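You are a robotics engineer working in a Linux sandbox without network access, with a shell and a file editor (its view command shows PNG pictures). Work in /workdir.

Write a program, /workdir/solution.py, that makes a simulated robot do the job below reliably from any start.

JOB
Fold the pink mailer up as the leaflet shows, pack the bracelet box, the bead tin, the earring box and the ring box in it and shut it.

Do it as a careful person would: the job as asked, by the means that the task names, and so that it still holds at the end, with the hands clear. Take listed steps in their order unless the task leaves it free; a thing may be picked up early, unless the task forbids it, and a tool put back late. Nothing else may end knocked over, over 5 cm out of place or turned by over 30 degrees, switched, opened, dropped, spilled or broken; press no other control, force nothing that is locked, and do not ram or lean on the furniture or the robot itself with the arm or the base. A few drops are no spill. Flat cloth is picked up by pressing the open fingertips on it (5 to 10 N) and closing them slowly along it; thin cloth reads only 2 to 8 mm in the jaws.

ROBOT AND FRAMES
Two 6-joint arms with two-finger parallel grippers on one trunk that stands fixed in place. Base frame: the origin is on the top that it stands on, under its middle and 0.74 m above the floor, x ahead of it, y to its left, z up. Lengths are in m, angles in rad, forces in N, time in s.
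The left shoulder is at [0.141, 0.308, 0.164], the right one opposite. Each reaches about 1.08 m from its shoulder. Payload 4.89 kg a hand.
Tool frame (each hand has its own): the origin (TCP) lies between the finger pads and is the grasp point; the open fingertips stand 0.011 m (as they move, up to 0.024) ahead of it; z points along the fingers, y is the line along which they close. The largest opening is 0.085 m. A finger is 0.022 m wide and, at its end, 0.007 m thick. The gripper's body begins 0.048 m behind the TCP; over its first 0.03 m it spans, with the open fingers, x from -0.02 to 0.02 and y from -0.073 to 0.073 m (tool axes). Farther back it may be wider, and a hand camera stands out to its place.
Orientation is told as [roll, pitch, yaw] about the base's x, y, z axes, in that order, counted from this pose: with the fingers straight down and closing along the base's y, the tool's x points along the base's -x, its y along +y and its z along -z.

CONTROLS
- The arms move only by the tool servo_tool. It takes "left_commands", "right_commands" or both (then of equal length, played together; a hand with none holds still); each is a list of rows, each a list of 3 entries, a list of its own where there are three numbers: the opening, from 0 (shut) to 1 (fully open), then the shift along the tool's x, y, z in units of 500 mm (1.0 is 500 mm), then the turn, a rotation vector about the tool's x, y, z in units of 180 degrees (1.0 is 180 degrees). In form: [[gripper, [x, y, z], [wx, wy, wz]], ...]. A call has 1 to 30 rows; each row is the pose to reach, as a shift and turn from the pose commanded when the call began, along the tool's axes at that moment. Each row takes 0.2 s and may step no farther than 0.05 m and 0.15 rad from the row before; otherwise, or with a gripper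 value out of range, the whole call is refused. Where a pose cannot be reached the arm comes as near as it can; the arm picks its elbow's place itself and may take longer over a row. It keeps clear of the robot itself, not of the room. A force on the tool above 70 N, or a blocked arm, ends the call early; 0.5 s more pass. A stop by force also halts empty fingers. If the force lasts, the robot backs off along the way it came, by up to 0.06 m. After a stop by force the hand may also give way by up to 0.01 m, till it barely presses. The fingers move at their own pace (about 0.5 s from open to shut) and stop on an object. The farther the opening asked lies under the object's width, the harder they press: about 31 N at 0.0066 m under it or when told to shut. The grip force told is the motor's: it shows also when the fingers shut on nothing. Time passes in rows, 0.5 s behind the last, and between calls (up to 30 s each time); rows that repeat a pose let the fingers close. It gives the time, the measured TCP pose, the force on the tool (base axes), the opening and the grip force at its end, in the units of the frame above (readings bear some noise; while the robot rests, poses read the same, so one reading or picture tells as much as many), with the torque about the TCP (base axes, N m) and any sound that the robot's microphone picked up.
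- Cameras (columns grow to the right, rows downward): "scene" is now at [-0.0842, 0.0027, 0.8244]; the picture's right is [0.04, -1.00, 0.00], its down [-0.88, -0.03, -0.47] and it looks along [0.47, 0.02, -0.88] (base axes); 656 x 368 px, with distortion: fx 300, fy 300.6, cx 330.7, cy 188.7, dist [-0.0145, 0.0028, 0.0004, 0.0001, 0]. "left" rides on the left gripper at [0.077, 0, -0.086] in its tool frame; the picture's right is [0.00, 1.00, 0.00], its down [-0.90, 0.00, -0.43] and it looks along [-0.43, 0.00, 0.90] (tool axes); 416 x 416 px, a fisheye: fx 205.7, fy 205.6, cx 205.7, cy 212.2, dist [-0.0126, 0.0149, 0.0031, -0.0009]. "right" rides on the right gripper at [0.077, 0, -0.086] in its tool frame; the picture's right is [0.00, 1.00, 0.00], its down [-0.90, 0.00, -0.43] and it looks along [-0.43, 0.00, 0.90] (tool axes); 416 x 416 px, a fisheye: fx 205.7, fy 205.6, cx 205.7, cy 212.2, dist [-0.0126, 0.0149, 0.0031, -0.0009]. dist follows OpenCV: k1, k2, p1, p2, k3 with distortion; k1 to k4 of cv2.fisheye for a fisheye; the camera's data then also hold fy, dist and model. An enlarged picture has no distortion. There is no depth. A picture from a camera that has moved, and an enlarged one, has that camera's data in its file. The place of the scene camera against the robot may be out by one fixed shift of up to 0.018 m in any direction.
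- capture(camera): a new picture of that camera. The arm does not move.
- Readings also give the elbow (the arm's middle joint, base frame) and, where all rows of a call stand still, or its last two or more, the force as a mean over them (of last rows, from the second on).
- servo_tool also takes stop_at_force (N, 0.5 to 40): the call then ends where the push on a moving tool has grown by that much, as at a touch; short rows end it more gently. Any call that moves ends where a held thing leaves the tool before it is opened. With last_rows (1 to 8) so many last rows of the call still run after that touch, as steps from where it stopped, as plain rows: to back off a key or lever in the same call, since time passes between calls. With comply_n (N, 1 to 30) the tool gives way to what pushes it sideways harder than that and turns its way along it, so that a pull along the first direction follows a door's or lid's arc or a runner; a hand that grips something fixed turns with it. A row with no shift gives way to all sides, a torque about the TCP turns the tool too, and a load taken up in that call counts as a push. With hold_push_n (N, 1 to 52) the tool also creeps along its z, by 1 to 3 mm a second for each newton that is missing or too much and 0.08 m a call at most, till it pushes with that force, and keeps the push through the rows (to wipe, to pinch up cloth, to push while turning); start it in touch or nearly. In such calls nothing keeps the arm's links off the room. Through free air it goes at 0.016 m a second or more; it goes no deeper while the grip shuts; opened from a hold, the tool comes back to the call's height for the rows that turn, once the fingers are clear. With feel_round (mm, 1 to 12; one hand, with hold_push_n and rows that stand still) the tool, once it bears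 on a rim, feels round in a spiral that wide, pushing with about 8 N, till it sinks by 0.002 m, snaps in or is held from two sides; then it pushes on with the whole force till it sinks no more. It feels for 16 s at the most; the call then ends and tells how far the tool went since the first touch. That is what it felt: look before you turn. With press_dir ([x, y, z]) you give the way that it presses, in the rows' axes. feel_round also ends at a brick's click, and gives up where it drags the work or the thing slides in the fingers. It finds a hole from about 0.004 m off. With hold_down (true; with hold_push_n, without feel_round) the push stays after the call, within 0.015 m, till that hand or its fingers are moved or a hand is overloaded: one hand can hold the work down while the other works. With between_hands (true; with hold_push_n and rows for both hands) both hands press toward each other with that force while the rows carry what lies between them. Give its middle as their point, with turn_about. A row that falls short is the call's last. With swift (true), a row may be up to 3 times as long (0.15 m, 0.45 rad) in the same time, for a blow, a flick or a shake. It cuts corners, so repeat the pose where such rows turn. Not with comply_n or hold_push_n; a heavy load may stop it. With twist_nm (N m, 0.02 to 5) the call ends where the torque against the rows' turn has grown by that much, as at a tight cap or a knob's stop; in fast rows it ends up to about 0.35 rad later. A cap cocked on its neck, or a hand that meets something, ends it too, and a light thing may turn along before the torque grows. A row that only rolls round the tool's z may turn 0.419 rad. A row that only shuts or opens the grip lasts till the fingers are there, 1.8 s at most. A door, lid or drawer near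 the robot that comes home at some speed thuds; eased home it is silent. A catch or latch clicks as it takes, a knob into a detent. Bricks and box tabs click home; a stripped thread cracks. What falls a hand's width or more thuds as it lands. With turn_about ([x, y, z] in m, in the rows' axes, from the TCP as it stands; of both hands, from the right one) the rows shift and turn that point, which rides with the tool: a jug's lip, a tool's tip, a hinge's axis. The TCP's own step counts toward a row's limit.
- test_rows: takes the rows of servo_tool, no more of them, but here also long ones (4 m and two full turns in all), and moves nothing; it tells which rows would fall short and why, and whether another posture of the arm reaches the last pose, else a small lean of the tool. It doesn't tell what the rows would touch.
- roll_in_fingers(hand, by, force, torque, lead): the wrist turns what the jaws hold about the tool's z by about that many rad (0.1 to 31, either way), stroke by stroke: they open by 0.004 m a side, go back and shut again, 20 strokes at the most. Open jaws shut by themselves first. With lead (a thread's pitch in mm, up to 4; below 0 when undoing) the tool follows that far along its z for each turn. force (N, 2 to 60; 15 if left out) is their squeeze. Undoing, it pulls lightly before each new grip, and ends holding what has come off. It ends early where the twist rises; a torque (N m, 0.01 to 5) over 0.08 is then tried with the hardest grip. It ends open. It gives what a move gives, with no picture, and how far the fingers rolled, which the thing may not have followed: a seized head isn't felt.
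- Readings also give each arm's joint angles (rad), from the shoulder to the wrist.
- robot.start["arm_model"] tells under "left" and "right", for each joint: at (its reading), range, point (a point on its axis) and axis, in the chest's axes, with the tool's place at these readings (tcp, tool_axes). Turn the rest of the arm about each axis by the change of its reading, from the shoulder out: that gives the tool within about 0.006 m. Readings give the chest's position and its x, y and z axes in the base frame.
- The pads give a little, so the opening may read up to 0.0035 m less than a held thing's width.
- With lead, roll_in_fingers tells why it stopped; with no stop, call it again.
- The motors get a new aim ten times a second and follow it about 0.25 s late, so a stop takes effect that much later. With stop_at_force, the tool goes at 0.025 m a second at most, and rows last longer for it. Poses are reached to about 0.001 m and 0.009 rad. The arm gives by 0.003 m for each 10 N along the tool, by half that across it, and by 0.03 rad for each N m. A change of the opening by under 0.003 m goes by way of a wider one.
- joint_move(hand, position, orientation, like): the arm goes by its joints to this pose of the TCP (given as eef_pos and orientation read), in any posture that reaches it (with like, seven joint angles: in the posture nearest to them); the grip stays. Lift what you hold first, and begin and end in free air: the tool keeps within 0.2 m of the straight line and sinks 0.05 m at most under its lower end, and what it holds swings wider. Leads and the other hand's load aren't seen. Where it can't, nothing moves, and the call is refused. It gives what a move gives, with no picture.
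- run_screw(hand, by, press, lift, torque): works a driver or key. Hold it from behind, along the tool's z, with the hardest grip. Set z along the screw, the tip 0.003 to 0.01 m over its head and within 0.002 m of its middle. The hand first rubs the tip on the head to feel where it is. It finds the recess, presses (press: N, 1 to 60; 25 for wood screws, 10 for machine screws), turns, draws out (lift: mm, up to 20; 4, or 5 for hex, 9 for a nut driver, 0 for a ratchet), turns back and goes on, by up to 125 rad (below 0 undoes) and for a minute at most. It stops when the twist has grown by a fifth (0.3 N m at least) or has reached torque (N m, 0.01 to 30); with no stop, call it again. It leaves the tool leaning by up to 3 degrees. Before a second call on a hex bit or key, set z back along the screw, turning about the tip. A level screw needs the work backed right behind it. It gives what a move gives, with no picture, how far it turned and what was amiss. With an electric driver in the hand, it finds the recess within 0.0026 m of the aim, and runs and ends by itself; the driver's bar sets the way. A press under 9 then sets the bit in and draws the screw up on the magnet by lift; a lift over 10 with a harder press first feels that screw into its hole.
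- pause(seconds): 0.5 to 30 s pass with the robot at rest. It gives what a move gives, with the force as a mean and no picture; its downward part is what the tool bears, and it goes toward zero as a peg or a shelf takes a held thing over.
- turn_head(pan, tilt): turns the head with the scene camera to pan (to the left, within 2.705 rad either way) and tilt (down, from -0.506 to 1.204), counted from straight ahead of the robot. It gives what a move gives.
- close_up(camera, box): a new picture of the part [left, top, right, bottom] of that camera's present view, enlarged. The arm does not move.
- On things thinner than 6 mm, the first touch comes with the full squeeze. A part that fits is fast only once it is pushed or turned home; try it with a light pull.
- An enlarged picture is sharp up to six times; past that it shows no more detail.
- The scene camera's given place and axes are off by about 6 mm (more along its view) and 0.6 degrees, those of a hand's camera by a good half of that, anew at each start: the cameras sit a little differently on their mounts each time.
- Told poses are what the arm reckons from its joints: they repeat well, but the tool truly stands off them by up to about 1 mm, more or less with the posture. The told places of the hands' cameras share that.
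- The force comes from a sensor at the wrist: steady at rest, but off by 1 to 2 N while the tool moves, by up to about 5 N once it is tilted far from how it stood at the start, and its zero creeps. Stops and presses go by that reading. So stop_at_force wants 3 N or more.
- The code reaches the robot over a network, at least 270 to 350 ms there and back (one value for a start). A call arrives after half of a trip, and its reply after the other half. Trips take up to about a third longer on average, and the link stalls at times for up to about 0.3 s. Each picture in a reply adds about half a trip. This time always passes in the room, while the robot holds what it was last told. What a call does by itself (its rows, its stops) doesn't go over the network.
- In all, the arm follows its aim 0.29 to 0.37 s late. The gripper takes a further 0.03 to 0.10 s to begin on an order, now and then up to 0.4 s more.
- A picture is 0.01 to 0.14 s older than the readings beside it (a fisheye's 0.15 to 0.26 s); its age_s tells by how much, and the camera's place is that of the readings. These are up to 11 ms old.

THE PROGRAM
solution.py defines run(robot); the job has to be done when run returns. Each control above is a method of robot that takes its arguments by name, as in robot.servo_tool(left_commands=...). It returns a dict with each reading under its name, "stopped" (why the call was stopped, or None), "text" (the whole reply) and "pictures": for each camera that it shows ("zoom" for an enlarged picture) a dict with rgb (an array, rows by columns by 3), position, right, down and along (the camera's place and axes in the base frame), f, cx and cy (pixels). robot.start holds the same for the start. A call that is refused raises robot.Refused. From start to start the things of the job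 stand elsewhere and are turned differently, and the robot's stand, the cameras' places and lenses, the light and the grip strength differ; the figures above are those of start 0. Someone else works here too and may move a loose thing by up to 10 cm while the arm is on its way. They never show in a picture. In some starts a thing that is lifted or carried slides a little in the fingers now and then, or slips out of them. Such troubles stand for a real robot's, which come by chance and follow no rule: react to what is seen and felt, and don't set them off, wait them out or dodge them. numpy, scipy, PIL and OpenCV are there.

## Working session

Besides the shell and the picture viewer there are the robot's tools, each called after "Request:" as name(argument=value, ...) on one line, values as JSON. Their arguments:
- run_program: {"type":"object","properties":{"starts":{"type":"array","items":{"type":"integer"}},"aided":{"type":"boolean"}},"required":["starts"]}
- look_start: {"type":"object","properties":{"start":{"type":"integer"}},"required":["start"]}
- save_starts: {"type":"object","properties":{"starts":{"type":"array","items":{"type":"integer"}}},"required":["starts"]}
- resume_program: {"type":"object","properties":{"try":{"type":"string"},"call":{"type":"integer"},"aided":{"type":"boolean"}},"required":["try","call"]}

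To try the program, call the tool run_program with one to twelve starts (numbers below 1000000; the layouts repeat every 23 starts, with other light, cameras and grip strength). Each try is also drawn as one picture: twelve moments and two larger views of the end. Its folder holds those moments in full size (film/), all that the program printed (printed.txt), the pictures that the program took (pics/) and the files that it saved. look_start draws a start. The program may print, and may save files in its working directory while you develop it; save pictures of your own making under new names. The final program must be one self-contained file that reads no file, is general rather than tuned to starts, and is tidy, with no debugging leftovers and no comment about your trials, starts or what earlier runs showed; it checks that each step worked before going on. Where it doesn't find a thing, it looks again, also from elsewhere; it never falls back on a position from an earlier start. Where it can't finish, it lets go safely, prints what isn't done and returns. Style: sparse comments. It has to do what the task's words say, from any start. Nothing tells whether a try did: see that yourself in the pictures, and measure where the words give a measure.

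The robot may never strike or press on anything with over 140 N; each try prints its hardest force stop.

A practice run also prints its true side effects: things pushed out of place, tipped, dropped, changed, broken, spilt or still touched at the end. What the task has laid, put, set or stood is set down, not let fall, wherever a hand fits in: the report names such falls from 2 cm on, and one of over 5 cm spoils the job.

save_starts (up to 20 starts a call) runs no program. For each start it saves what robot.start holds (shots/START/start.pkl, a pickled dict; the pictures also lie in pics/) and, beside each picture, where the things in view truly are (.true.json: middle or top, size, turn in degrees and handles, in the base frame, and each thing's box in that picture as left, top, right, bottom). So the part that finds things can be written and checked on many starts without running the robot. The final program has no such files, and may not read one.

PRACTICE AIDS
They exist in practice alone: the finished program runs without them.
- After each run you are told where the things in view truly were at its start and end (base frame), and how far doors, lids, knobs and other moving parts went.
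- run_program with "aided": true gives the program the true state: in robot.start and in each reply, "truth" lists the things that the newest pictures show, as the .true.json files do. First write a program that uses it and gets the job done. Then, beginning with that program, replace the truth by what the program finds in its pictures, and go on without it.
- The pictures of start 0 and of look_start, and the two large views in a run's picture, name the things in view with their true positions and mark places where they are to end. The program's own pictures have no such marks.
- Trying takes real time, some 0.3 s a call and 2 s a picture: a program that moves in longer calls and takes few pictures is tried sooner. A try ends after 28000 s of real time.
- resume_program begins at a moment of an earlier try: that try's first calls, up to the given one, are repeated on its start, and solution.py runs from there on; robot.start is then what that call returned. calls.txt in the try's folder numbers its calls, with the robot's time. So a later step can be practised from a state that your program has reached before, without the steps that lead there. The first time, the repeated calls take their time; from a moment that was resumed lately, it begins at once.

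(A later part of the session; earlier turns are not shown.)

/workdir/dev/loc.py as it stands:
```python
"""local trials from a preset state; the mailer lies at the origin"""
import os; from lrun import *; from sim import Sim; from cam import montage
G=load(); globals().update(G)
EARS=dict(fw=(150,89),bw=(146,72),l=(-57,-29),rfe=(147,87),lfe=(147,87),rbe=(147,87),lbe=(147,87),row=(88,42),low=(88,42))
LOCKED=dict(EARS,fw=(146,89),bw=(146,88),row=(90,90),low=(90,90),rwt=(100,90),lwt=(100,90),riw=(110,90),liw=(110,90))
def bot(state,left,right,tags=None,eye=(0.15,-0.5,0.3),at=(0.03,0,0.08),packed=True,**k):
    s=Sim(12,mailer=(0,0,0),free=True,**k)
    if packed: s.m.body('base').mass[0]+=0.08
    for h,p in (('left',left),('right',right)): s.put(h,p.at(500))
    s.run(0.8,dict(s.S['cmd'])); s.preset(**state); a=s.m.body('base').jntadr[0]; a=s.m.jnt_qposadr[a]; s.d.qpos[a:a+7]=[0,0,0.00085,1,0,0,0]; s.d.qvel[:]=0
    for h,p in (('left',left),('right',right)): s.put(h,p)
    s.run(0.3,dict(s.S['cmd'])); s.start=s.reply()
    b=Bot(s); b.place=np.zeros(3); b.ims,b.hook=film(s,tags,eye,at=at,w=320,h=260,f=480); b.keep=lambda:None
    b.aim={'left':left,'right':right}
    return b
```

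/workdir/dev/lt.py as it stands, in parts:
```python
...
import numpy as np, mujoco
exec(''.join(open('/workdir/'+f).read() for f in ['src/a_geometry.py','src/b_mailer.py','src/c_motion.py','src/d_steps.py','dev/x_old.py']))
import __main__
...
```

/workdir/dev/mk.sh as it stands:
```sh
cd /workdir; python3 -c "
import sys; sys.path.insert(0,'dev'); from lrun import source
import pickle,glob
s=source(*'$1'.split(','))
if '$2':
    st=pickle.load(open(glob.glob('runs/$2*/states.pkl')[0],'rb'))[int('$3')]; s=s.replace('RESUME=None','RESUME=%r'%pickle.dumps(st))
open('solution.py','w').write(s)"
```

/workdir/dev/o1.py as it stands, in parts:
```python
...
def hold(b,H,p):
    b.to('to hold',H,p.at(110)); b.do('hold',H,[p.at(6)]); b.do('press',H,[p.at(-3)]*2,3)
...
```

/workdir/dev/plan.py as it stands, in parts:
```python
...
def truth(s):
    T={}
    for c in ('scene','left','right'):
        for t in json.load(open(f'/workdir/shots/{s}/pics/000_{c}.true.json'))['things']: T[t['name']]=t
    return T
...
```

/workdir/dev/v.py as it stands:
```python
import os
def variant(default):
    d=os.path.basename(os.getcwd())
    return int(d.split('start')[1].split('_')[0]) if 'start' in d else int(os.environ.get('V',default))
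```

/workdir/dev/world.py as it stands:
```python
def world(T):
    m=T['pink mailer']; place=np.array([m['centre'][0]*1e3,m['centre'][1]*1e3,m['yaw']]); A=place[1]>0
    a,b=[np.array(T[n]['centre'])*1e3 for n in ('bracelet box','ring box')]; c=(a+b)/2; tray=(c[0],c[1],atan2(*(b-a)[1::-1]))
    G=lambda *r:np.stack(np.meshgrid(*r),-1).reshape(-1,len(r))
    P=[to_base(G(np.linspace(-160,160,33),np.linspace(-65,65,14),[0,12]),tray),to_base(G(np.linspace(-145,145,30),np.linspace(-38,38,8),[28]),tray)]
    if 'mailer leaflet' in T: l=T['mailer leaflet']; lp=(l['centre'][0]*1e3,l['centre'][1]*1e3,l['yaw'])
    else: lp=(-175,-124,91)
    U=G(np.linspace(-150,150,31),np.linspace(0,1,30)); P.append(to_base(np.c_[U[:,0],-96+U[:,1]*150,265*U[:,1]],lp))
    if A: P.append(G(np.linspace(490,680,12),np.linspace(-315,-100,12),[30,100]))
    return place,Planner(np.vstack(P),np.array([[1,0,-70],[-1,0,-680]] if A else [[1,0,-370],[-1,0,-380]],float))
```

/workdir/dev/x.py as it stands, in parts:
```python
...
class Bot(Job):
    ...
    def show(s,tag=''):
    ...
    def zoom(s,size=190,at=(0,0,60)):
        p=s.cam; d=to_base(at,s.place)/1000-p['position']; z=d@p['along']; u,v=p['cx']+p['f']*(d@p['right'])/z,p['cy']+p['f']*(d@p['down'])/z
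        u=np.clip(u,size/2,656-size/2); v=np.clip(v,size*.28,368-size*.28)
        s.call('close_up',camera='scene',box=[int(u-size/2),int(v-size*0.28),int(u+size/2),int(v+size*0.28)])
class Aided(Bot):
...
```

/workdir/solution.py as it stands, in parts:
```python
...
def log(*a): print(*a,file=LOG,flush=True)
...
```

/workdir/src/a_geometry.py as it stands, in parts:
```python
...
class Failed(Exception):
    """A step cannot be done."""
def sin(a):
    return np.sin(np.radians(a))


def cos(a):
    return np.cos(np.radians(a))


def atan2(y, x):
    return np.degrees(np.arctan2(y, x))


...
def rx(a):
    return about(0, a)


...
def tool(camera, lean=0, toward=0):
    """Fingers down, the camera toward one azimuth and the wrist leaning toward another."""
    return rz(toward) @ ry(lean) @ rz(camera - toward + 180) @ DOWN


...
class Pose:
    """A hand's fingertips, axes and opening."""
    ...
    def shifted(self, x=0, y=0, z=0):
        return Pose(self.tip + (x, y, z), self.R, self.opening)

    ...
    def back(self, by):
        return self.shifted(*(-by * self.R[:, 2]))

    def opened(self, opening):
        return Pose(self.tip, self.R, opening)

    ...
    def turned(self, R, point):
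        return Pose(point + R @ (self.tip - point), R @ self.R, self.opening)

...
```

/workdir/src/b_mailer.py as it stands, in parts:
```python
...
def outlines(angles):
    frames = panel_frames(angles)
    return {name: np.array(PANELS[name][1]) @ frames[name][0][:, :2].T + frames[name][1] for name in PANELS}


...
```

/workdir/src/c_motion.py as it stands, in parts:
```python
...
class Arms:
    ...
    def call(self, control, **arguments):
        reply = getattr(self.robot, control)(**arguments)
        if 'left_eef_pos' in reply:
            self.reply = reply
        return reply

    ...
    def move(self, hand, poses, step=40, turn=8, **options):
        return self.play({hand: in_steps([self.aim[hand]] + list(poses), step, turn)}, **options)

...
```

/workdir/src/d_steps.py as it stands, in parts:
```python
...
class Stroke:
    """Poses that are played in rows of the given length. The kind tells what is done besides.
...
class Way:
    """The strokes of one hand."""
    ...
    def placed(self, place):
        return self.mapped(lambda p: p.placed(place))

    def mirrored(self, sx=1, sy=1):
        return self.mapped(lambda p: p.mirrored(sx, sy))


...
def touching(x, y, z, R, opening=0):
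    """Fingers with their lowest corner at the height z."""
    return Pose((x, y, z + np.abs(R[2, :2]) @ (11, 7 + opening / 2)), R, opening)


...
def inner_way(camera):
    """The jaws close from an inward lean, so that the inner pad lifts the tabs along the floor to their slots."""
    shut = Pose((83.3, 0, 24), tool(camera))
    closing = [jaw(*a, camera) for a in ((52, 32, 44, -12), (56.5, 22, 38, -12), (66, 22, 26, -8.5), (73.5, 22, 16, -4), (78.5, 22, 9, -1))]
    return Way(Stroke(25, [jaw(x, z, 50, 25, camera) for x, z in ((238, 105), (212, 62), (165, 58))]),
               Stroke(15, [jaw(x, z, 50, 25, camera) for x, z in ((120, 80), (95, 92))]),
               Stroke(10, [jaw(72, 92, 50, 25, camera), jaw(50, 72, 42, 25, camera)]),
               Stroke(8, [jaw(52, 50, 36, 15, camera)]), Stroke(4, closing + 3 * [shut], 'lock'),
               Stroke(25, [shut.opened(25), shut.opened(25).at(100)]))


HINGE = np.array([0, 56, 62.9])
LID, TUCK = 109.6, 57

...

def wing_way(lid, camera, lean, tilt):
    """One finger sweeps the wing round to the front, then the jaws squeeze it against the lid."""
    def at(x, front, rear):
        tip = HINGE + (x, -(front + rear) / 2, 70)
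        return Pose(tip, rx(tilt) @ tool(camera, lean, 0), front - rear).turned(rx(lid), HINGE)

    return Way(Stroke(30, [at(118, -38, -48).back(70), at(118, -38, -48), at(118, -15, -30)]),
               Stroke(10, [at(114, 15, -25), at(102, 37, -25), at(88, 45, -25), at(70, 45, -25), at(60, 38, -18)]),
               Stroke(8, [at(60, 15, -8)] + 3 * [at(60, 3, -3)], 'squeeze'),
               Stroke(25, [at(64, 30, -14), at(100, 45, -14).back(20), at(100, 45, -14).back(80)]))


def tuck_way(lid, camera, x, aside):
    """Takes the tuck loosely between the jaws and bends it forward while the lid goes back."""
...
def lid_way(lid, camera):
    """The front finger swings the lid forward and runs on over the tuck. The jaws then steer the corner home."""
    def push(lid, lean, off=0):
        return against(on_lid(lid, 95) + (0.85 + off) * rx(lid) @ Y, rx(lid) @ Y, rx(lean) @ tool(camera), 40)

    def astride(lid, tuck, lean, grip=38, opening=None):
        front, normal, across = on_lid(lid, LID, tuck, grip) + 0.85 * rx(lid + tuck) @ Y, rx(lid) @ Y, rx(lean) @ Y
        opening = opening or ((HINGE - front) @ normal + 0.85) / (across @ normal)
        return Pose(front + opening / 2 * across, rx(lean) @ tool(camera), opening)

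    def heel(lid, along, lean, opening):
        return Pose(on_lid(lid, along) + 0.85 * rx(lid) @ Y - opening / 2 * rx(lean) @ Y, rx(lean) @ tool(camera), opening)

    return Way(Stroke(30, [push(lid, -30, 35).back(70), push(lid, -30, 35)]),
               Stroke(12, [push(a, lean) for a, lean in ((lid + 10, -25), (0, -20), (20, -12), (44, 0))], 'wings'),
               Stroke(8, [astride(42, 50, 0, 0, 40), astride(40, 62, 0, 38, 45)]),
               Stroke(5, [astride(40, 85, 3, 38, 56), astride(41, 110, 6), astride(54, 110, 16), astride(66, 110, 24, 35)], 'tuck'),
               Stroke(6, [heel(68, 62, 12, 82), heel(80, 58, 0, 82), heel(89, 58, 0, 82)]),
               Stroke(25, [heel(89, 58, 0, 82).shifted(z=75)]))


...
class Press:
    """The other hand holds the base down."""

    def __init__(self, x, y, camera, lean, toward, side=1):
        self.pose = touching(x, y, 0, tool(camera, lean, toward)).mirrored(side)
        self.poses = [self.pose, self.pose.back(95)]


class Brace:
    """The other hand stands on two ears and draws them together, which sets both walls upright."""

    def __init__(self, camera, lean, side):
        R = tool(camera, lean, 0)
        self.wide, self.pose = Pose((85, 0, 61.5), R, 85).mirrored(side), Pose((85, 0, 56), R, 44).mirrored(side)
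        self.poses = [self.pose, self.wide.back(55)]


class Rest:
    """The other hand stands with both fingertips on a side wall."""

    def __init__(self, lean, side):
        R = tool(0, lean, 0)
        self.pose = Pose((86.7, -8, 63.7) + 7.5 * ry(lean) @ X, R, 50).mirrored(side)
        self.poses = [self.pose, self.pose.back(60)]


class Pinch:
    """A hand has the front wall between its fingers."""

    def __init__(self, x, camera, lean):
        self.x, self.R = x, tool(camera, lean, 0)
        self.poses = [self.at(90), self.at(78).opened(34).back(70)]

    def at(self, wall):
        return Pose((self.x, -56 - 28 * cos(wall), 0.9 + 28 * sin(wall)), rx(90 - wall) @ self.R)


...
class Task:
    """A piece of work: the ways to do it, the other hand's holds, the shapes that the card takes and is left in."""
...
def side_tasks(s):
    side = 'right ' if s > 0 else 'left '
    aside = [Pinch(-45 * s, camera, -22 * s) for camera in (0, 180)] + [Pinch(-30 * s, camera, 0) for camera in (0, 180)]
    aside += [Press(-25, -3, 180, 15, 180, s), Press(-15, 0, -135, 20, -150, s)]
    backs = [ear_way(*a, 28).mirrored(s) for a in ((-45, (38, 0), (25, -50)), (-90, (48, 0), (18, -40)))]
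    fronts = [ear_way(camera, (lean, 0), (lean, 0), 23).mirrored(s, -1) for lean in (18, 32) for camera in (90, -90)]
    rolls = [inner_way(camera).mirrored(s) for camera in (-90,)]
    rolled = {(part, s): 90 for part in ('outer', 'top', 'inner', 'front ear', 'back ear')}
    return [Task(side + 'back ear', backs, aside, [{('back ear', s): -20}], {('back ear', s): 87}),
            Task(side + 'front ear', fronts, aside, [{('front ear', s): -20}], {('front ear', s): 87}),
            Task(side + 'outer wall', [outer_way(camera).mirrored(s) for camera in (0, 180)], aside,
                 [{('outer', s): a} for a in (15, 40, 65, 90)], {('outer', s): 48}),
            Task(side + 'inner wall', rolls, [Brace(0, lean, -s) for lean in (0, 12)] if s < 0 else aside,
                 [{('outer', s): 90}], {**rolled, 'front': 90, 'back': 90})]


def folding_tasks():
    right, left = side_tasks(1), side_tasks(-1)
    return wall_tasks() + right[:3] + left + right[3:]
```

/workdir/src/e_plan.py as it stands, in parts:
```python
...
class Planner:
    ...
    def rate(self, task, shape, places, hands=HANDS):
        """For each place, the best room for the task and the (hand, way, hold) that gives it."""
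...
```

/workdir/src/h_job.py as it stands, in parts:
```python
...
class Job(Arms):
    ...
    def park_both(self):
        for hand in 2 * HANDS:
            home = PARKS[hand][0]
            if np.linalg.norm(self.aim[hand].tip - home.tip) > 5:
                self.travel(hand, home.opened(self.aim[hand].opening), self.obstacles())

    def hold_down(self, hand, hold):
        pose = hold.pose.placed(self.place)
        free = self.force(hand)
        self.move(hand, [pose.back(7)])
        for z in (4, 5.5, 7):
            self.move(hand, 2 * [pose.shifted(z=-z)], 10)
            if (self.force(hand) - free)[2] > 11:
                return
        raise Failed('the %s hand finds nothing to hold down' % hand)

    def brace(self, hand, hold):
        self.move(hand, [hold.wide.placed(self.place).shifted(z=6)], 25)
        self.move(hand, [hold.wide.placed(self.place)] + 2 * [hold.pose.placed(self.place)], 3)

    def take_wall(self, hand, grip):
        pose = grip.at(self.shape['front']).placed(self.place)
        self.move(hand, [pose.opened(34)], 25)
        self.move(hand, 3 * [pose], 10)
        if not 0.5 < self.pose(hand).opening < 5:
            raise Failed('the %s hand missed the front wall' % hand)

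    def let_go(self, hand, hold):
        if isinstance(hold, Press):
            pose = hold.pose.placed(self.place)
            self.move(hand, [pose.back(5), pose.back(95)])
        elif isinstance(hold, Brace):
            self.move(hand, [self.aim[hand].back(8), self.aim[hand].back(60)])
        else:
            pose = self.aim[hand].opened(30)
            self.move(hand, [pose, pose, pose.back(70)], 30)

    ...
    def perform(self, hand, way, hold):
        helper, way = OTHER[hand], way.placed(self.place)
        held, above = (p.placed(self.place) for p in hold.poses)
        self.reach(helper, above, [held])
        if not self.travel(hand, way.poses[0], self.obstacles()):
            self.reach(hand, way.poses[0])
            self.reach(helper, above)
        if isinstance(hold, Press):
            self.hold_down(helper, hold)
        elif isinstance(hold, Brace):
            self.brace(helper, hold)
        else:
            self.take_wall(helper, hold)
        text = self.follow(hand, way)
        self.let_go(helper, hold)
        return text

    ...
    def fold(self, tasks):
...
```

View /workdir/m1.png

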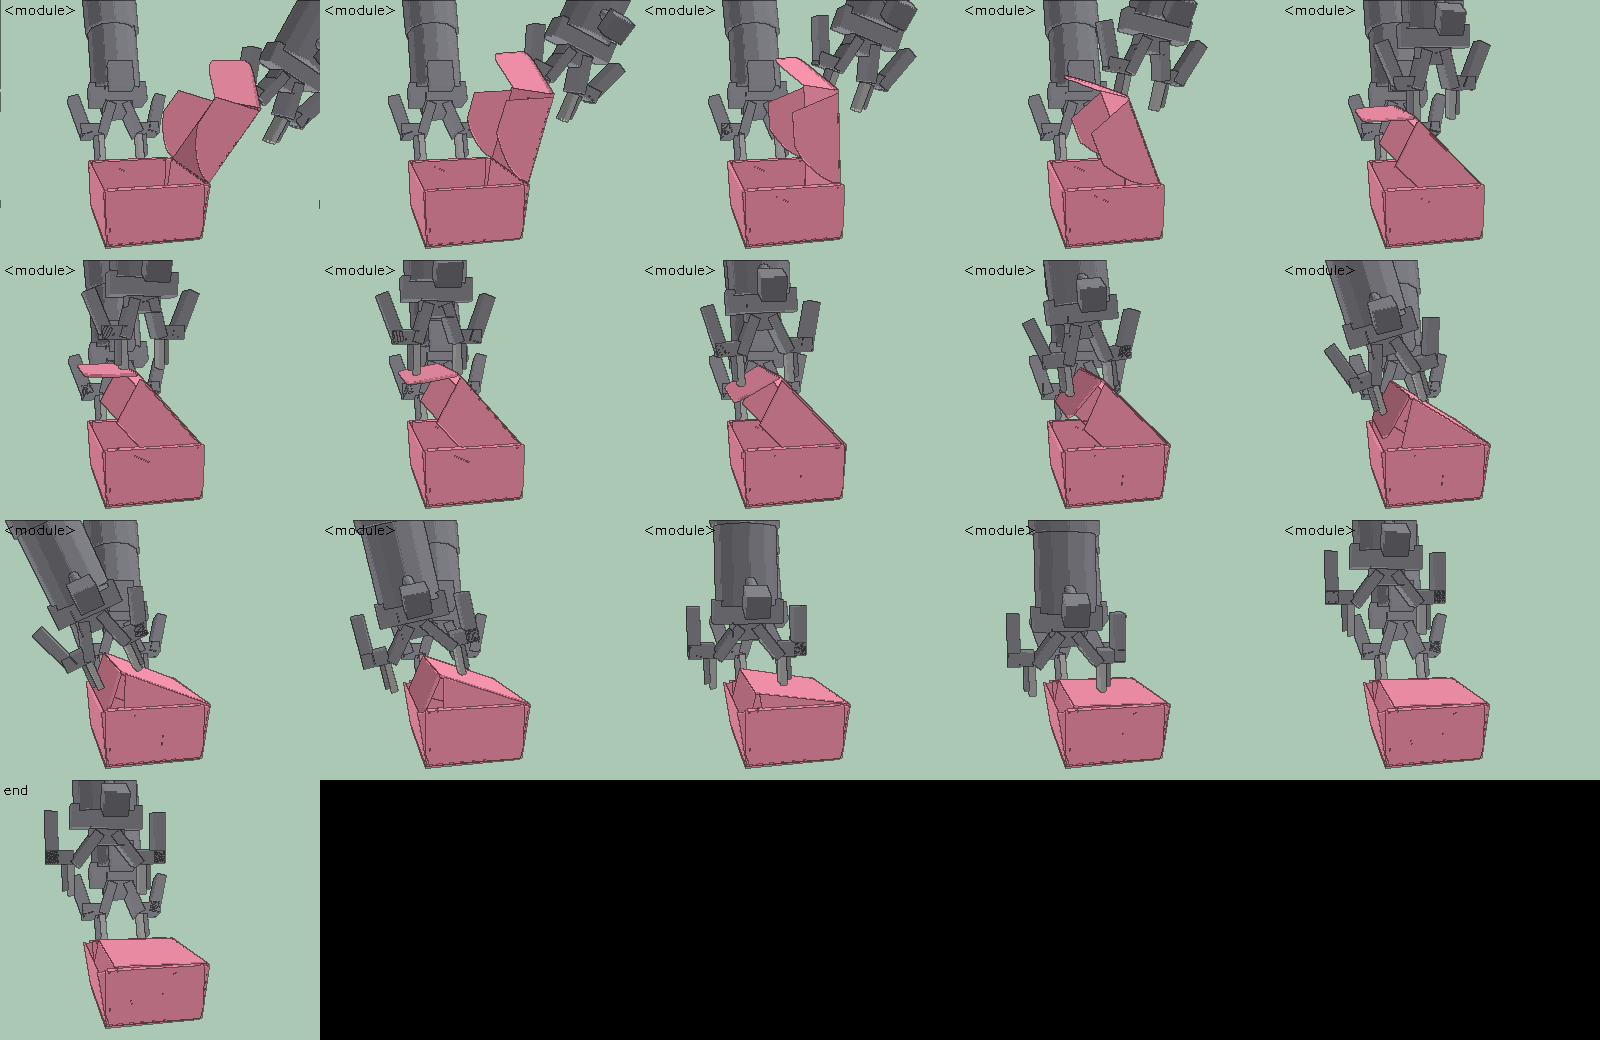

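```bash
cd /workdir && python3 - <<'EOF'
s=open('src/d_steps.py').read()
a=s.index('class Brace'); b=s.index('class Rest')
s=s[:a]+'''class Brace:
    """The other hand stands on a back ear and draws the back wall upright by it."""

    def __init__(self, camera, lean, toward, side):
        self.R, self.side = tool(camera, lean, toward), side
        self.poses = [self.at(92, -4), self.at(72, 0).back(55)]

    def at(self, wall, above):
        y, z = 56 + 58.6 * cos(wall) - 20 * sin(wall), 0.9 + 58.6 * sin(wall) + 20 * cos(wall)
        return touching(83.5, y, z + above, self.R).mirrored(self.side)


'''+s[b:]
s=s.replace("[Brace(0, lean, -s) for lean in (0, 12)] if s < 0 else aside,","[Brace(0, 12, -45, -s), Brace(-40, 18, -45, -s)] if s < 0 else aside[:4] + [Rest(22, -s)],")
s=s.replace("astride(41, 110, 6), astride(54, 110, 16), astride(66, 110, 24, 35)]","astride(41, 116, 8), astride(54, 116, 18), astride(66, 114, 24, 35)]")
s+='''

def lid_angle(shape):
    """How far the lid leans forward, seen from where its hinge is in the finished box."""
    end = outlines(shape)['lid'][2] - HINGE
    return atan2(-end[1], end[2])


def closing_tasks(shape):
    lid = lid_angle(shape)
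    pinches = {s: [Pinch(45 * s, camera, 22 * s) for camera in (0, 180)] for s in (1, -1)}
    rests = [Rest(22, s) for s in (1, -1)]
    wings = [Task(side + ' wing', [wing_way(lid, camera, 40, tilt).mirrored(s) for tilt in (10, 20) for camera in (0, 180)],
                  pinches[-s] + [Rest(22, -s)], [{('wing', s): 90}], {('wing', s): 90}) for side, s in (('right', 1), ('left', -1))]
    tucks = [tuck_way(lid, camera, x, 0.6 * x) for x in (0, 25, -25) for camera in (0, 180)]
    return wings + [Task('tuck', tucks, rests + pinches[1] + pinches[-1], [{'lid': -50, 'tuck': 90}], {'tuck': 45}),
                    Task('lid', [lid_way(lid, camera) for camera in (0, 180)], rests,
                         [{'lid': 0}, {'lid': 45}], {'lid': 90, 'tuck': 90})]
'''
open('src/d_steps.py','w').write(s)
s=open('src/h_job.py').read()
a=s.index('    def hold_down'); b=s.index('    def take_wall')
s=s[:a]+'''    def hold_down(self, hand, hold):
        pose = hold.pose.placed(self.place)
        self.move(hand, [pose.back(7)])
        self.move(hand, [pose.back(-1)], 5)
        self.call('servo_tool', hold_push_n=hold.push, hold_down=True, **{hand + '_commands': 5 * [[pose.opening / 85, [0] * 3, [0] * 3]]})
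        self.aim[hand] = self.pose(hand).opened(pose.opening)
        if np.linalg.norm(self.aim[hand].tip - pose.tip) > 7:
            raise Failed('the %s hand finds nothing to hold down' % hand)

    def brace(self, hand, hold):
        wall = min(self.shape['back'], 88)
        self.move(hand, [hold.at(wall, 4).placed(self.place)], 25)
        poses = [hold.at(wall + u * (92 - wall), -1 - 3 * u * u) for u in np.linspace(0, 1, 5)]
        self.move(hand, [p.placed(self.place) for p in poses], 3)

'''+s[b:]
s=s.replace("if isinstance(hold, Press):\n            pose","if isinstance(hold, (Press, Rest)):\n            pose").replace("self.move(hand, [pose.back(5), pose.back(95)])","self.move(hand, [pose.back(5), hold.poses[1].placed(self.place)])")
s=s.replace("if isinstance(hold, Press):\n            self.hold_down","if isinstance(hold, (Press, Rest)):\n            self.hold_down")
open('src/h_job.py','w').write(s)
s=open('src/d_steps.py').read()
s=s.replace('''    """The other hand holds the base down."""
''','''    """The other hand holds the base down."""
    push = 22
''').replace('''    """The other hand stands with both fingertips on a side wall."""
''','''    """The other hand stands with both fingertips on a side wall."""
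    push = 16
''')
open('src/d_steps.py','w').write(s)
EOF
cat > dev/e2.py <<'EOF'
class Fine(Aided):
    def follow(s,hand,way):
        for st in way.strokes:
            for p in ([st.poses] if st.kind=='lock' else [[p] for p in st.poses] if st.step<=12 else [st.poses]): s.move(hand,p,st.step)
    def locate(s):
        s.zoom(170); s.shape.update({k:v for k,v in s.angles.items() if k in('back','lid','tuck')}); Aided.locate(s); log(s.angles)
BOT=Fine
def script(b):
    b.shape['back']=70
    for i in (8,9):
        T=folding_tasks(); log('==',T[i].name); b.fold(T[i:])
    for i in range(4):
        T=closing_tasks(b.shape); log('==',T[i].name,lid_angle(b.shape)); b.fold(T[i:])
    b.call('pause',seconds=5); b.park_both(); b.zoom(130); b.show('end')
EOF
cat > dev/p2.py <<'EOF'
from plan import *
place,P=world(truth(12)); place=np.array([284,-137,-77.]); shape={}
T=folding_tasks()
for t in T[:8]: shape.update(t.after)
for i,t in enumerate(T[8:]+closing_tasks({**shape,'back':85})):
    r,c=P.rate(t,shape,place[None]); print(t.name,r,c[0] and (c[0][0],t.ways.index(c[0][1]),t.holds.index(c[0][2]))); shape.update(t.after)
EOF
dev/py dev/p2.py; dev/mk.sh v.py,e2.py 026_start12 135
```

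```text
left inner wall [5.5777964] ('left', 0, 0)
right inner wall [25.] ('right', 0, 1)
right wing [25.] ('right', 0, 0)
left wing [25.] ('left', 0, 2)
tuck [25.] ('left', 0, 0)
lid [24.71664307] ('left', 1, 0)
```

Request:
resume_program(try="026_start12", call=135, aided=true)

```text
start 12: the program ran to its end; ended at 528 s after 31 calls; force stops 0; side effects: order box front is still touched; order box left inner is still touched; picture: runs/029_start12/film.png
truly, at the start (base frame, m): pink mailer middle [0.247, -0.132, 0.001], turned 93.0 degrees; bracelet box middle [0.273, 0.222, 0.016], turned -104.0 degrees; pink mailer inside top [0.243, -0.133, 0.002], turned 93.0 degrees; bead tin middle [0.198, 0.238, 0.017], turned -107.0 degrees; earring box middle [0.12, 0.255, 0.017], turned -98.0 degrees; ring box middle [0.042, 0.273, 0.017], turned -106.0 degrees; pink mailer right front ear middle [0.327, -0.02, 0.001], turned to -0.0 degrees (shut 90.0, open 0.0); pink mailer front wall middle [0.334, -0.128, 0.001], turned to 0.0 degrees (shut 90.0, open 0.0); pink mailer right outer wall middle [0.242, -0.016, 0.001], turned to -0.0 degrees (shut 90.0, open 0.0); pink mailer right wall top middle [0.24, 0.018, 0.001], turned to 0.0 degrees (shut 90.0, open 0.0); pink mailer left front ear middle [0.338, -0.236, 0.001], turned to -0.0 degrees (shut 90.0, open 0.0); pink mailer right inner wall middle [0.239, 0.051, 0.001], turned to 0.0 degrees (shut 90.0, open 0.0); pink mailer left outer wall middle [0.253, -0.249, 0.001], turned to -0.0 degrees (shut 90.0, open 0.0); pink mailer right back ear middle [0.157, -0.028, 0.001], turned to 0.0 degrees (shut 90.0, open 0.0); pink mailer back wall middle [0.16, -0.137, 0.001], turned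 to -0.0 degrees (shut 90.0, open 0.0); pink mailer left wall top middle [0.255, -0.283, 0.001], turned to 0.0 degrees (shut 90.0, open 0.0)
truly, at the end (base frame, m): pink mailer middle [0.272, -0.13, 0.001], turned -90.0 degrees; bracelet box middle [0.273, 0.222, 0.016], turned -104.0 degrees; pink mailer inside top [0.276, -0.13, 0.002], turned -90.0 degrees; bead tin middle [0.198, 0.238, 0.017], turned -107.0 degrees; earring box middle [0.12, 0.255, 0.017], turned -98.0 degrees; ring box middle [0.042, 0.273, 0.017], turned -106.0 degrees; pink mailer left front ear middle [0.237, -0.06, 0.03], turned to 122.5 degrees (shut 90.0, open 0.0); pink mailer left inner wall middle [0.273, -0.039, 0.061], turned to 88.0 degrees (shut 90.0, open 0.0); pink mailer front wall middle [0.216, -0.13, 0.032], turned to 90.0 degrees (shut 90.0, open 0.0); pink mailer left outer wall middle [0.273, -0.027, 0.027], turned to 55.5 degrees (shut 90.0, open 0.0); pink mailer left wall top middle [0.273, -0.009, 0.055], turned to 29.0 degrees (shut 90.0, open 0.0); pink mailer left back ear middle [0.307, -0.059, 0.031], turned to 119.5 degrees (shut 90.0, open 0.0); pink mailer back wall middle [0.329, -0.13, 0.032], turned to 89.4 degrees (shut 90.0, open 0.0); pink mailer right lid wing middle [0.357, -0.231, 0.111], turned to 0.1 degrees (shut 90.0, open 0.0); pink mailer right front ear middle [0.241, -0.214, 0.03], turned to 89.5 degrees (shut 90.0, open 0.0); pink mailer left lid wing middle [0.358, -0.029, 0.111], turned to 0.2 degrees (shut 90.0, open 0.0)
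truly, parts that move: pink mailer right front ear turns from 90 (shut) to 0 (open) degrees: -0 at the start, -0 to 90 on the way, 89.5 at the end; pink mailer front wall turns from 90 (shut) to 0 (open) degrees: 0 at the start, 0 to 90 on the way, 90 at the end; pink mailer right outer wall turns from 90 (shut) to 0 (open) degrees: -0 at the start, -0 to 90.4 on the way, 89.7 at the end; pink mailer right wall top turns from 90 (shut) to 0 (open) degrees: 0 at the start, 0 to 101.9 on the way, 73.1 at the end; pink mailer left front ear turns from 90 (shut) to 0 (open) degrees: -0 at the start, -0 to 122.5 on the way, 122.5 at the end; pink mailer right inner wall turns from 90 (shut) to 0 (open) degrees: 0 at the start, 0 to 107.7 on the way, 105.8 at the end; pink mailer left outer wall turns from 90 (shut) to 0 (open) degrees: -0 at the start, -0 to 90.4 on the way, 55.5 at the end; pink mailer right back ear turns from 90 (shut) to 0 (open) degrees: 0 at the start, 0 to 90 on the way, 89.5 at the end
```

```bash
cd /workdir; cut -c1-210 runs/029_start12/log.txt | grep -v -E " travel |taken"
```

```text
== left inner wall
138 brace t444/7 [0 0 1 0]  | r[83.5 56.6 69.5] F[ 0.5 -0.5  0.2] w0
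139 brace t448/12 [-1 0 1 0] bw=91 | r[83.4 33.8 59.3] F[ 0.1 -0.5  5. ] w0
140 follow t450/16 [0 0 1 0] low=49 | l[-188.8   -0.3   47.6] F[ 0.4  0.5 -0.7] w51
141 follow t452/20 [0 0 1 0] liw=3 low=87 lwt=4 | l[-118.5   -0.8   81.2] F[ 0.4  0.  -2.1] w50
142 follow t454/22 [0 0 2 0]1 lbe=90 lfe=90 liw=13 low=90 lwt=18 | l[-95.8  -0.3  80.7] F[-1.2 -0.3 -1.1] w51
143 follow t456/25 [0 0 1 0] liw=11 lwt=65 | l[-70.5  -0.2  63.3] F[ 0.  -0.4  0.1] w42
144 follow t457/28 [0 0 1 0] liw=22 lwt=93 rbe=89 | l[-70.7  -0.9  45. ] F[0.1 0.7 0.9] w36
145 follow t462/36 [0 1 1 0] liw=108 lwt=72 | l[-84.2  -0.2  23.5] F[ 3.  -0.3  0.3] w6
146 follow t464/41 [0 1 1 0] liw=106 | l[-84.3  -0.1  99.1] F[-0.4 -0.7  0.1] w25
147 let_go t465/43 [0 1 1 0]  | r[ 92.   24.7 116.2] F[ 0.6 -0.8 -0.4] w0
   place [ 285. -137.  -77.]
{('front ear', 1): 87.7, 'front': 88.0, ('outer', 1): 39.4, ('top', 1): 1.0, ('front ear', -1): 89.5, ('inner', 1): 1.1, ('outer', -1): 89.7, ('back ear', 1): 88.1, 'back': 91.8, ('top', -1): 73.0, 'lid': -29.6
== right inner wall
    > 3.83 times; it has an f, cx and cy of its own
151 take_wall t475/55 [0 0 1 0]  | l[-46.2 -56.   28.5] F[ 0.4  0.  -0.9] w33
152 take_wall t478/58 [0 1 1 0] fw=90 | l[-46.1 -56.   28.2] F[ 0.4 -0.2 -0.7] w2
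153 follow t480/62 [0 1 1 0] row=49 | r[188.    0.3  48.1] F[ 0.5 -1.9 -0.2] w50
154 follow t482/66 [-1 1 1 0] riw=3 row=87 rwt=3 | r[117.4  -0.1  81.5] F[ 0.6 -1.4 -0.4] w50
155 follow t484/69 [-1 0 1 0] rfe=90 riw=13 row=90 rwt=18 | r[95.  -0.4 81.5] F[ 1.8 -1.  -0.2] w50
156 follow t487/73 [-1 1 1 0] riw=11 rwt=67 | r[69.   0.  63.8] F[-0.3 -1.7  1.1] w42
157 follow t488/78 [-1 1 1 0] rwt=102 | r[69.8  0.1 45.9] F[ 0.1 -0.7  1.4] w36
158 follow t493/86 [-1 1 1 0] liw=84 low=88 lwt=64 riw=108 rwt=72 | r[83.   0.8 25.4] F[0.5 0.2 5.7] w6
159 follow t496/91 [-1 1 1 0] riw=106 | r[ 83.2   0.3 100. ] F[ 0.8  0.  -0.6] w26
160 let_go t498/94 [-14 3 1 -10] lfe=88 liw=60 lwt=52 | l[-72.  -56.4  92.4] F[ 0.7  0.5 -2.6] w30
   place [ 285. -123.  -87.]
{('front ear', 1): 89.5, 'front': 90.0, ('outer', 1): 89.7, ('top', 1): 73.1, ('front ear', -1): 87.7, ('inner', 1): 105.8, ('outer', -1): 87.9, ('back ear', 1): 89.5, 'back': 90.8, ('top', -1): 52.2, 'lid': -2
== right wing -28.303054979380295
    > 3.83 times; it has an f, cx and cy of its own
165 take_wall t512/107 [6 -13 1 -3] lbe=102 lfe=102 liw=88 low=54 lwt=29 | l[-45.9 -54.   41.1] F[-2.4 -1.4 27.6] w42
166 take_wall t528/124 [6 -13 1 -3] bw=89 lbe=119 lfe=122 | l[-45.1 -54.1  40.7] F[ 1.3  1.2 25.8] w42
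FAILED the left hand missed the front wall
```

```bash
cd /workdir && python3 - <<'EOF'
s=open('src/d_steps.py').read()
s=s.replace("""Stroke(4, closing + 3 * [shut], 'lock'),
               Stroke(25, [shut.opened(25), shut.opened(25).at(100)]))""","""Stroke(4, closing + 3 * [shut], 'squeeze'),
               Stroke(25, [shut.opened(20), shut.opened(20).at(72), shut.at(72), shut.at(68)]),
               Stroke(2, [shut.at(58)], 'lock'), Stroke(25, [shut.at(100)]))""")
open('src/d_steps.py','w').write(s)
s=open('dev/e2.py').read()
s=s.replace("if st.kind=='lock' else","if st.kind=='squeeze' or b_coarse(way) else").replace("BOT=Fine","def b_coarse(way): return any(st.kind=='lock' for st in way.strokes)\nBOT=Fine").replace("log(s.angles)","log(' '.join('%s=%.0f'%(k,v) for k,v in s.shape.items() if k in('back','lid','tuck')))")
open('dev/e2.py','w').write(s)
EOF
dev/mk.sh v.py,e2.py 026_start12 135
```

```text
(no output)
```

Request:
resume_program(try="026_start12", call=135, aided=true)

```text
start 12: the program ran to its end; ended at 553 s after 49 calls; force stops 0; side effects: order box right dust is still touched; picture: runs/030_start12/film.png
truly, at the start (base frame, m): pink mailer middle [0.247, -0.132, 0.001], turned 93.0 degrees; bracelet box middle [0.273, 0.222, 0.016], turned -104.0 degrees; pink mailer inside top [0.243, -0.133, 0.002], turned 93.0 degrees; bead tin middle [0.198, 0.238, 0.017], turned -107.0 degrees; earring box middle [0.12, 0.255, 0.017], turned -98.0 degrees; ring box middle [0.042, 0.273, 0.017], turned -106.0 degrees; pink mailer right front ear middle [0.327, -0.02, 0.001], turned to -0.0 degrees (shut 90.0, open 0.0); pink mailer front wall middle [0.334, -0.128, 0.001], turned to 0.0 degrees (shut 90.0, open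 0.0); pink mailer right outer wall middle [0.242, -0.016, 0.001], turned to -0.0 degrees (shut 90.0, open 0.0); pink mailer right wall top middle [0.24, 0.018, 0.001], turned to 0.0 degrees (shut 90.0, open 0.0); pink mailer left front ear middle [0.338, -0.236, 0.001], turned to -0.0 degrees (shut 90.0, open 0.0); pink mailer right inner wall middle [0.239, 0.051, 0.001], turned to 0.0 degrees (shut 90.0, open 0.0); pink mailer left outer wall middle [0.253, -0.249, 0.001], turned to -0.0 degrees (shut 90.0, open 0.0); pink mailer right back ear middle [0.157, -0.028, 0.001], turned to 0.0 degrees (shut 90.0, open 0.0); pink mailer back wall middle [0.16, -0.137, 0.001], turned to -0.0 degrees (shut 90.0, open 0.0); pink mailer left wall top middle [0.255, -0.283, 0.001], turned to 0.0 degrees (shut 90.0, open 0.0)
truly, at the end (base frame, m): pink mailer middle [0.26, -0.053, 0.047], turned -90.0 degrees; bracelet box middle [0.273, 0.222, 0.016], turned -104.0 degrees; pink mailer inside top [0.264, -0.053, 0.048], turned -90.0 degrees; bead tin middle [0.198, 0.238, 0.017], turned -107.0 degrees; earring box middle [0.12, 0.255, 0.017], turned -98.0 degrees; ring box middle [0.042, 0.273, 0.017], turned -106.0 degrees; pink mailer right lid wing middle [0.315, -0.201, 0.092], turned to 1.8 degrees (shut 90.0, open 0.0); pink mailer right wall top middle [0.26, -0.157, 0.055], turned to 73.1 degrees (shut 90.0, open 0.0); pink mailer left lid wing middle [0.316, -0.031, 0.201], turned to 0.2 degrees (shut 90.0, open 0.0); pink mailer right back ear middle [0.291, -0.139, 0.026], turned to 89.5 degrees (shut 90.0, open 0.0); pink mailer right outer wall middle [0.26, -0.142, 0.027], turned to 89.7 degrees (shut 90.0, open 0.0); pink mailer right inner wall middle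 [0.26, -0.138, 0.032], turned to 104.8 degrees (shut 90.0, open 0.0); pink mailer left back ear middle [0.291, 0.002, 0.116], turned to 89.5 degrees (shut 90.0, open 0.0); pink mailer left wall top middle [0.26, -0.016, 0.144], turned to 88.2 degrees (shut 90.0, open 0.0); pink mailer right front ear middle [0.23, -0.139, 0.026], turned to 89.5 degrees (shut 90.0, open 0.0); pink mailer left outer wall middle [0.26, 0.003, 0.12], turned to 89.6 degrees (shut 90.0, open 0.0)
truly, parts that move: pink mailer right front ear turns from 90 (shut) to 0 (open) degrees: -0 at the start, -0 to 90 on the way, 89.5 at the end; pink mailer front wall turns from 90 (shut) to 0 (open) degrees: 0 at the start, 0 to 91.2 on the way, 91.2 at the end; pink mailer right outer wall turns from 90 (shut) to 0 (open) degrees: -0 at the start, -0 to 90.4 on the way, 89.7 at the end; pink mailer right wall top turns from 90 (shut) to 0 (open) degrees: 0 at the start, 0 to 100.6 on the way, 73.1 at the end; pink mailer left front ear turns from 90 (shut) to 0 (open) degrees: -0 at the start, -0 to 90 on the way, 89.5 at the end; pink mailer right inner wall turns from 90 (shut) to 0 (open) degrees: 0 at the start, 0 to 107.8 on the way, 104.8 at the end; pink mailer left outer wall turns from 90 (shut) to 0 (open) degrees: -0 at the start, -0 to 90.4 on the way, 89.6 at the end; pink mailer right back ear turns from 90 (shut) to 0 (open) degrees: 0 at the start, 0 to 90.4 on the way, 89.5 at the end
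```

```bash
cd /workdir; cut -c1-210 runs/030_start12/log.txt | grep -v -E " travel |taken|times; it"
```

```text
== left inner wall
138 brace t444/5 [0 0 1 0]  | r[83.2 57.5 70.1] F[ 0.4 -0.5  0.3] w0
139 brace t448/10 [-1 0 1 0] bw=91 | r[83.4 34.  59.4] F[ 0.  -2.5  5.8] w0
140 follow t450/13 [0 0 1 0] low=49 | l[-188.5   -0.3   47.2] F[ 0.4  0.5 -0.7] w51
141 follow t452/18 [0 1 1 0] liw=3 low=87 lwt=4 | l[-118.7   -0.7   80.4] F[ 0.4 -0.3 -2. ] w51
142 follow t454/21 [0 1 1 1] lbe=90 lfe=90 liw=11 low=90 lwt=66 | l[-70.3  -0.5  62.9] F[-0.4  0.2 -0.5] w42
143 follow t456/24 [0 1 1 1] liw=20 lwt=94 rbe=89 | l[-70.9  -0.   45.1] F[1.4 0.2 0.3] w36
144 follow t461/31 [0 1 1 0] liw=106 lwt=74 | l[-84.    0.2  24. ] F[ 3.7 -0.   2.7] w6
145 follow t464/37 [0 1 1 0] liw=103 lwt=76 | l[-84.6   0.1  67.3] F[ 0.3 -0.6 -0.1] w0
146 follow t466/40 [0 1 1 0] liw=91 lwt=88 | l[-83.3   0.2  63.3] F[ 0.2 -1.5 14.9] w0
    > heard: click, click
147 follow t468/42 [0 1 1 0]  | l[-84.4  -0.1  99.4] F[-0.  -0.1 -0.6] w0
148 let_go t469/44 [0 1 1 0]  | r[ 92.3  25.4 116.4] F[-0.1 -0.8 -0.5] w0
   place [ 285. -137.  -77.]
back=91 lid=-30 tuck=0
== right inner wall
152 take_wall t480/56 [0 0 1 0]  | l[-46.  -55.8  28.6] F[ 0.8 -0.3 -1. ] w34
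153 take_wall t483/58 [0 1 1 0] fw=90 | l[-45.9 -55.8  28.9] F[ 0.7  0.7 -0.7] w2
154 follow t485/62 [0 1 1 0] row=49 | r[188.1   0.1  47.6] F[ 0.4 -1.8 -0.8] w50
155 follow t487/67 [0 1 1 0] riw=3 row=87 rwt=3 | r[117.9   0.   81.3] F[ 0.7 -1.5 -0.5] w50
156 follow t489/73 [0 1 1 0] rfe=90 riw=11 row=90 rwt=65 | r[69.   0.1 64.2] F[ 1.4 -1.6  1. ] w42
157 follow t491/76 [0 1 1 0] rwt=101 | r[69.3 -0.1 46.1] F[ 0.4 -0.4  1.4] w37
158 follow t495/84 [0 1 1 0] riw=108 rwt=72 | r[83.6  0.9 25.1] F[1.1 1.2 2.8] w6
159 follow t498/89 [0 1 1 0] riw=106 | r[83.2  0.  68.5] F[0.  0.  0.3] w0
160 follow t500/93 [0 1 1 0]  | r[83.1 -0.1 64.5] F[ 1.  -4.6 17.6] w0
161 follow t502/96 [0 1 1 0]  | r[83.1 -0.2 99.8] F[-0.  -0.1 -0.4] w0
162 let_go t504/98 [0 1 1 0]  | l[-72.6 -56.   93.2] F[ 0.3  0.7 -1. ] w30
   place [ 286. -137.  -77.]
back=91 lid=-30 tuck=0
== right wing -27.80288264670199
167 take_wall t518/115 [0 0 1 0]  | l[-46.  -56.1  29.4] F[ 0.9  0.1 -0.9] w34
168 take_wall t520/118 [0 0 1 0]  | l[-46.2 -56.2  28.6] F[ 0.8  0.5 -0.5] w2
169 follow t523/123 [0 0 1 0]  | r[117.3 108.5 114.3] F[-0.5 -1.  -0.5] w15
170 follow t524/127 [0 0 2 0] l=-12 rlw=7 | r[114.6  93.2 122.2] F[ 0.1 -0.6 -1. ] w40
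171 follow t526/130 [0 0 3 0]2 fw=91 l=2 | r[101.8  83.5 127.4] F[ 0.2 -0.5 -0.3] w62
172 follow t527/133 [0 0 3 0]2 l=10 rlw=3 | r[ 88.1  79.9 129.6] F[ 0.5 -0.9 -0.4] w70
173 follow t528/136 [0 0 2 0]2  | r[ 70.1  79.7 129.3] F[ 0.4 -0.5 -0.3] w70
174 follow t530/138 [0 0 2 0]1 l=6 | r[ 60.5  79.9 129.4] F[-0.1 -1.5 -0.4] w56
175 follow t532/142 [0 0 2 0]1 l=-1 | r[ 59.1  88.8 125.1] F[-0.5 -1.8 -0.1] w6
176 follow t535/147 [0 0 2 0]1  | r[151.   93.  190.1] F[-1.2 -1.8 -0.4] w59
177 let_go t537/150 [0 0 1 0]  | l[-72.6 -56.1  93.1] F[ 0.8  0.4 -1.9] w30
   place [ 286. -137.  -77.]
back=91 lid=-3 tuck=0
== left wing -0.721344927544958
182 hold_down t549/170 [-55 -9 27 -13]18  | r[96.5 -8.  68.3] F[ 1.4 -1.6  2.3] w50
183 hold_down t551/172 [-67 -7 34 -13]23  | r[93.1 -8.2 60.8] F[ 0.5 -1.3  1.2] w50
FAILED the right hand finds nothing to hold down
```

```bash
cd /workdir
python3 - <<'EOF'
s=open('src/d_steps.py').read()
s=s.replace("Stroke(2, [shut.at(58)], 'lock')","Stroke(2, [shut.at(54)], 'lock')")
s=s.replace('''class Pinch:''','''class Clamp:
    """The other hand has the lid and its tuck between the fingers, near a corner."""

    def __init__(self, lid, camera, side):
        self.upright = Pose(HINGE + (52, 0, 99), tool(camera, 20, 0)).mirrored(side)
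        self.open = self.at(lid).opened(64).back(6)
        self.poses = [self.at(HELD_LID), self.open.back(75)]

    def at(self, lid):
        return self.upright.turned(rx(lid), HINGE)


class Pinch:''')
s=s.replace("LID, TUCK = 109.6, 57","LID, HELD_LID = 109.6, -10")
s=s.replace("def wing_way(lid, camera, lean, tilt):","def wing_way(camera, lean):")
s=s.replace("return Pose(tip, rx(tilt) @ tool(camera, lean, 0), front - rear).turned(rx(lid), HINGE)","return Pose(tip, tool(camera, lean, 0), front - rear).turned(rx(HELD_LID), HINGE)")
s=s.replace("""    return Way(Stroke(30, [at(118, -38, -48).back(70), at(118, -38, -48), at(118, -15, -30)]),
               Stroke(10, [at(114, 15, -25), at(102, 37, -25), at(88, 45, -25), at(70, 45, -25), at(60, 38, -18)]),
               Stroke(8, [at(60, 15, -8)] + 3 * [at(60, 3, -3)], 'squeeze'),""","""    return Way(Stroke(30, [at(122, -30, -40).back(70), at(122, -30, -40), at(122, -18, -30)]),
               Stroke(10, [at(118, 10, -20), at(106, 30, -20), at(88, 38, -20), at(70, 38, -20), at(60, 32, -16)]),
               Stroke(8, [at(60, 15, -8)] + 3 * [at(60, 4, -3)], 'squeeze'),""")
s=s.replace("[wing_way(lid, camera, 40, tilt).mirrored(s) for tilt in (10, 20) for camera in (0, 180)],\n                  pinches[-s] + [Rest(22, -s)], [{('wing', s): 90}], {('wing', s): 90})","[wing_way(camera, 40).mirrored(s) for camera in (0, 180)], [Clamp(lid, camera, -s) for camera in (0, 180)],\n                  [{'back': 90, 'lid': HELD_LID, ('wing', s): a} for a in (0, 90)], {('wing', s): 90})")
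open('src/d_steps.py','w').write(s)
s=open('src/h_job.py').read()
s=s.replace('''    def let_go(''','''    def take_lid(self, hand, hold):
        lid = lid_angle(self.shape)
        self.move(hand, [hold.open.placed(self.place)], 25)
        self.move(hand, 2 * [hold.at(lid).placed(self.place)], 10)
        if not 0.5 < self.pose(hand).opening < 5:
            raise Failed('the %s hand missed the lid' % hand)
        self.move(hand, [hold.at(a).placed(self.place) for a in np.linspace(lid, HELD_LID, 6)], 10)
        self.shape.update(back=90, lid=HELD_LID)

    def let_go(''')
s=s.replace('''        else:
            self.take_wall(helper, hold)''','''        elif isinstance(hold, Clamp):
            self.take_lid(helper, hold)
        else:
            self.take_wall(helper, hold)''')
s=s.replace('''        else:
            pose = self.aim[hand].opened(30)''','''        elif isinstance(hold, Clamp):
            self.move(hand, [self.aim[hand].opened(64).back(d) for d in (6, 85)], 25)
        else:
            pose = self.aim[hand].opened(30)''')
open('src/h_job.py','w').write(s)
EOF
dev/py dev/p2.py; cat > dev/l3.py <<'EOF'
from loc import *
for s,state in ((1,LOCKED),(-1,dict(LOCKED,rlw=(150,90)))):
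    lid=-35; hold=Clamp(lid,0,-s); way=wing_way(0,40).mirrored(s); me,he=('right','left') if s>0 else ('left','right')
    P={me:way.poses[0].shifted(y=60),he:hold.poses[1]}
    b=bot(state,P['left'],P['right'],eye=(0.15,-0.45,0.4),at=(0.0,0.02,0.12)); b.shape.update(back=82,lid=-28)
    b.take_lid(he,hold)
    for st in way.strokes: b.move(me,st.poses,st.step)
    b.let_go(he,hold)
EOF
dev/py dev/l3.py; cut -c1-200 log.txt
```

```text
left inner wall [5.5777964] ('left', 0, 0)
right inner wall [25.] ('right', 0, 1)
right wing [25.] ('right', 0, 0)
left wing [25.] ('left', 0, 0)
tuck [25.] ('left', 0, 0)
lid [24.71664307] ('left', 1, 0)
1 take_lid t3/0 [0 0 1 0] bw=82 fw=88 lbe=89 lfe=89 liw=90 low=90 lwt=90 l=-28 rbe=89 rfe=89 riw=90 row=90 rwt=90 | l[-54.  116.  148.6] F[-0.  0.  0.] w64
    > touch left inner/tuck flap
2 take_lid t6/1 [0 -4 2 0]1 l=-33 | l[-51.9 119.1 138.8] F[ 0.2 -0.  -0.8] w1
    > touch left inner/tuck flap
3 take_lid t9/2 [-0 -5 3 0]2 l=-5 | l[-51.9  73.1 160.1] F[ 0.2 -0.  -0.7] w1
4 <module> t10/2 [-0 -5 3 0]2  | r[122.   91.8 127.7] F[0. 0. 0.] w12
5 <module> t13/3 [-2 -4 3 -0]2 bw=85 l=-6 rlw=129 | r[ 60.3  60.2 133.3] F[ 1.5 -0.2 -0. ] w48
    > touch right back/right lid wing
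6 <module> t15/4 [-1 -1 3 0]2 rlw=168 | r[ 59.9  67.2 131.9] F[-0.4 -2.4  0. ] w7
7 <module> t18/5 [-1 -1 3 -0]2 bw=86 l=-8 rlw=90 | r[151.4  63.5 194.9] F[ 0. -0. -0.] w59
8 let_go t20/5 [-1 -1 1 -0] l=-6 | l[-81.1  87.1 239.1] F[ 0. -0. -0.] w64
1 take_lid t3/0 [0 0 1 0] bw=82 fw=88 lbe=89 lfe=89 liw=90 low=90 lwt=90 l=-28 rbe=89 rfe=89 riw=90 rlw=89 row=90 rwt=90 | r[ 54.  116.  148.6] F[ 0.  0. -0.] w64
    > touch right inner/tuck flap
2 take_lid t6/1 [1 -5 3 0]1 l=-33 | r[ 52.  119.1 138.8] F[ 0.  -0.2 -0.8] w1
    > touch right inner/tuck flap
3 take_lid t9/2 [0 -5 3 0]2 bw=83 l=-5 | r[ 52.   73.2 160.2] F[ 0.   0.1 -0.6] w1
4 <module> t10/2 [-0 -5 3 0]2  | l[-122.    91.8  127.7] F[0. 0. 0.] w12
5 <module> t13/3 [-1 -3 3 0]2 llw=131 | l[-60.3  60.2 133.3] F[-1.4 -0.4 -0. ] w48
    > touch left back/left lid wing
6 <module> t15/4 [-3 -1 3 -0]2 bw=85 fw=86 llw=170 l=-7 | l[-60.   67.3 131.9] F[ 0.1 -2.2 -0.1] w7
7 <module> t18/5 [-2 -2 3 -0]2 llw=90 | l[-151.4   63.5  194.9] F[-0. -0. -0.] w59
8 let_go t20/5 [-2 -2 1 0]  | r[ 81.1  87.1 239.1] F[ 0.  0. -0.] w64
```

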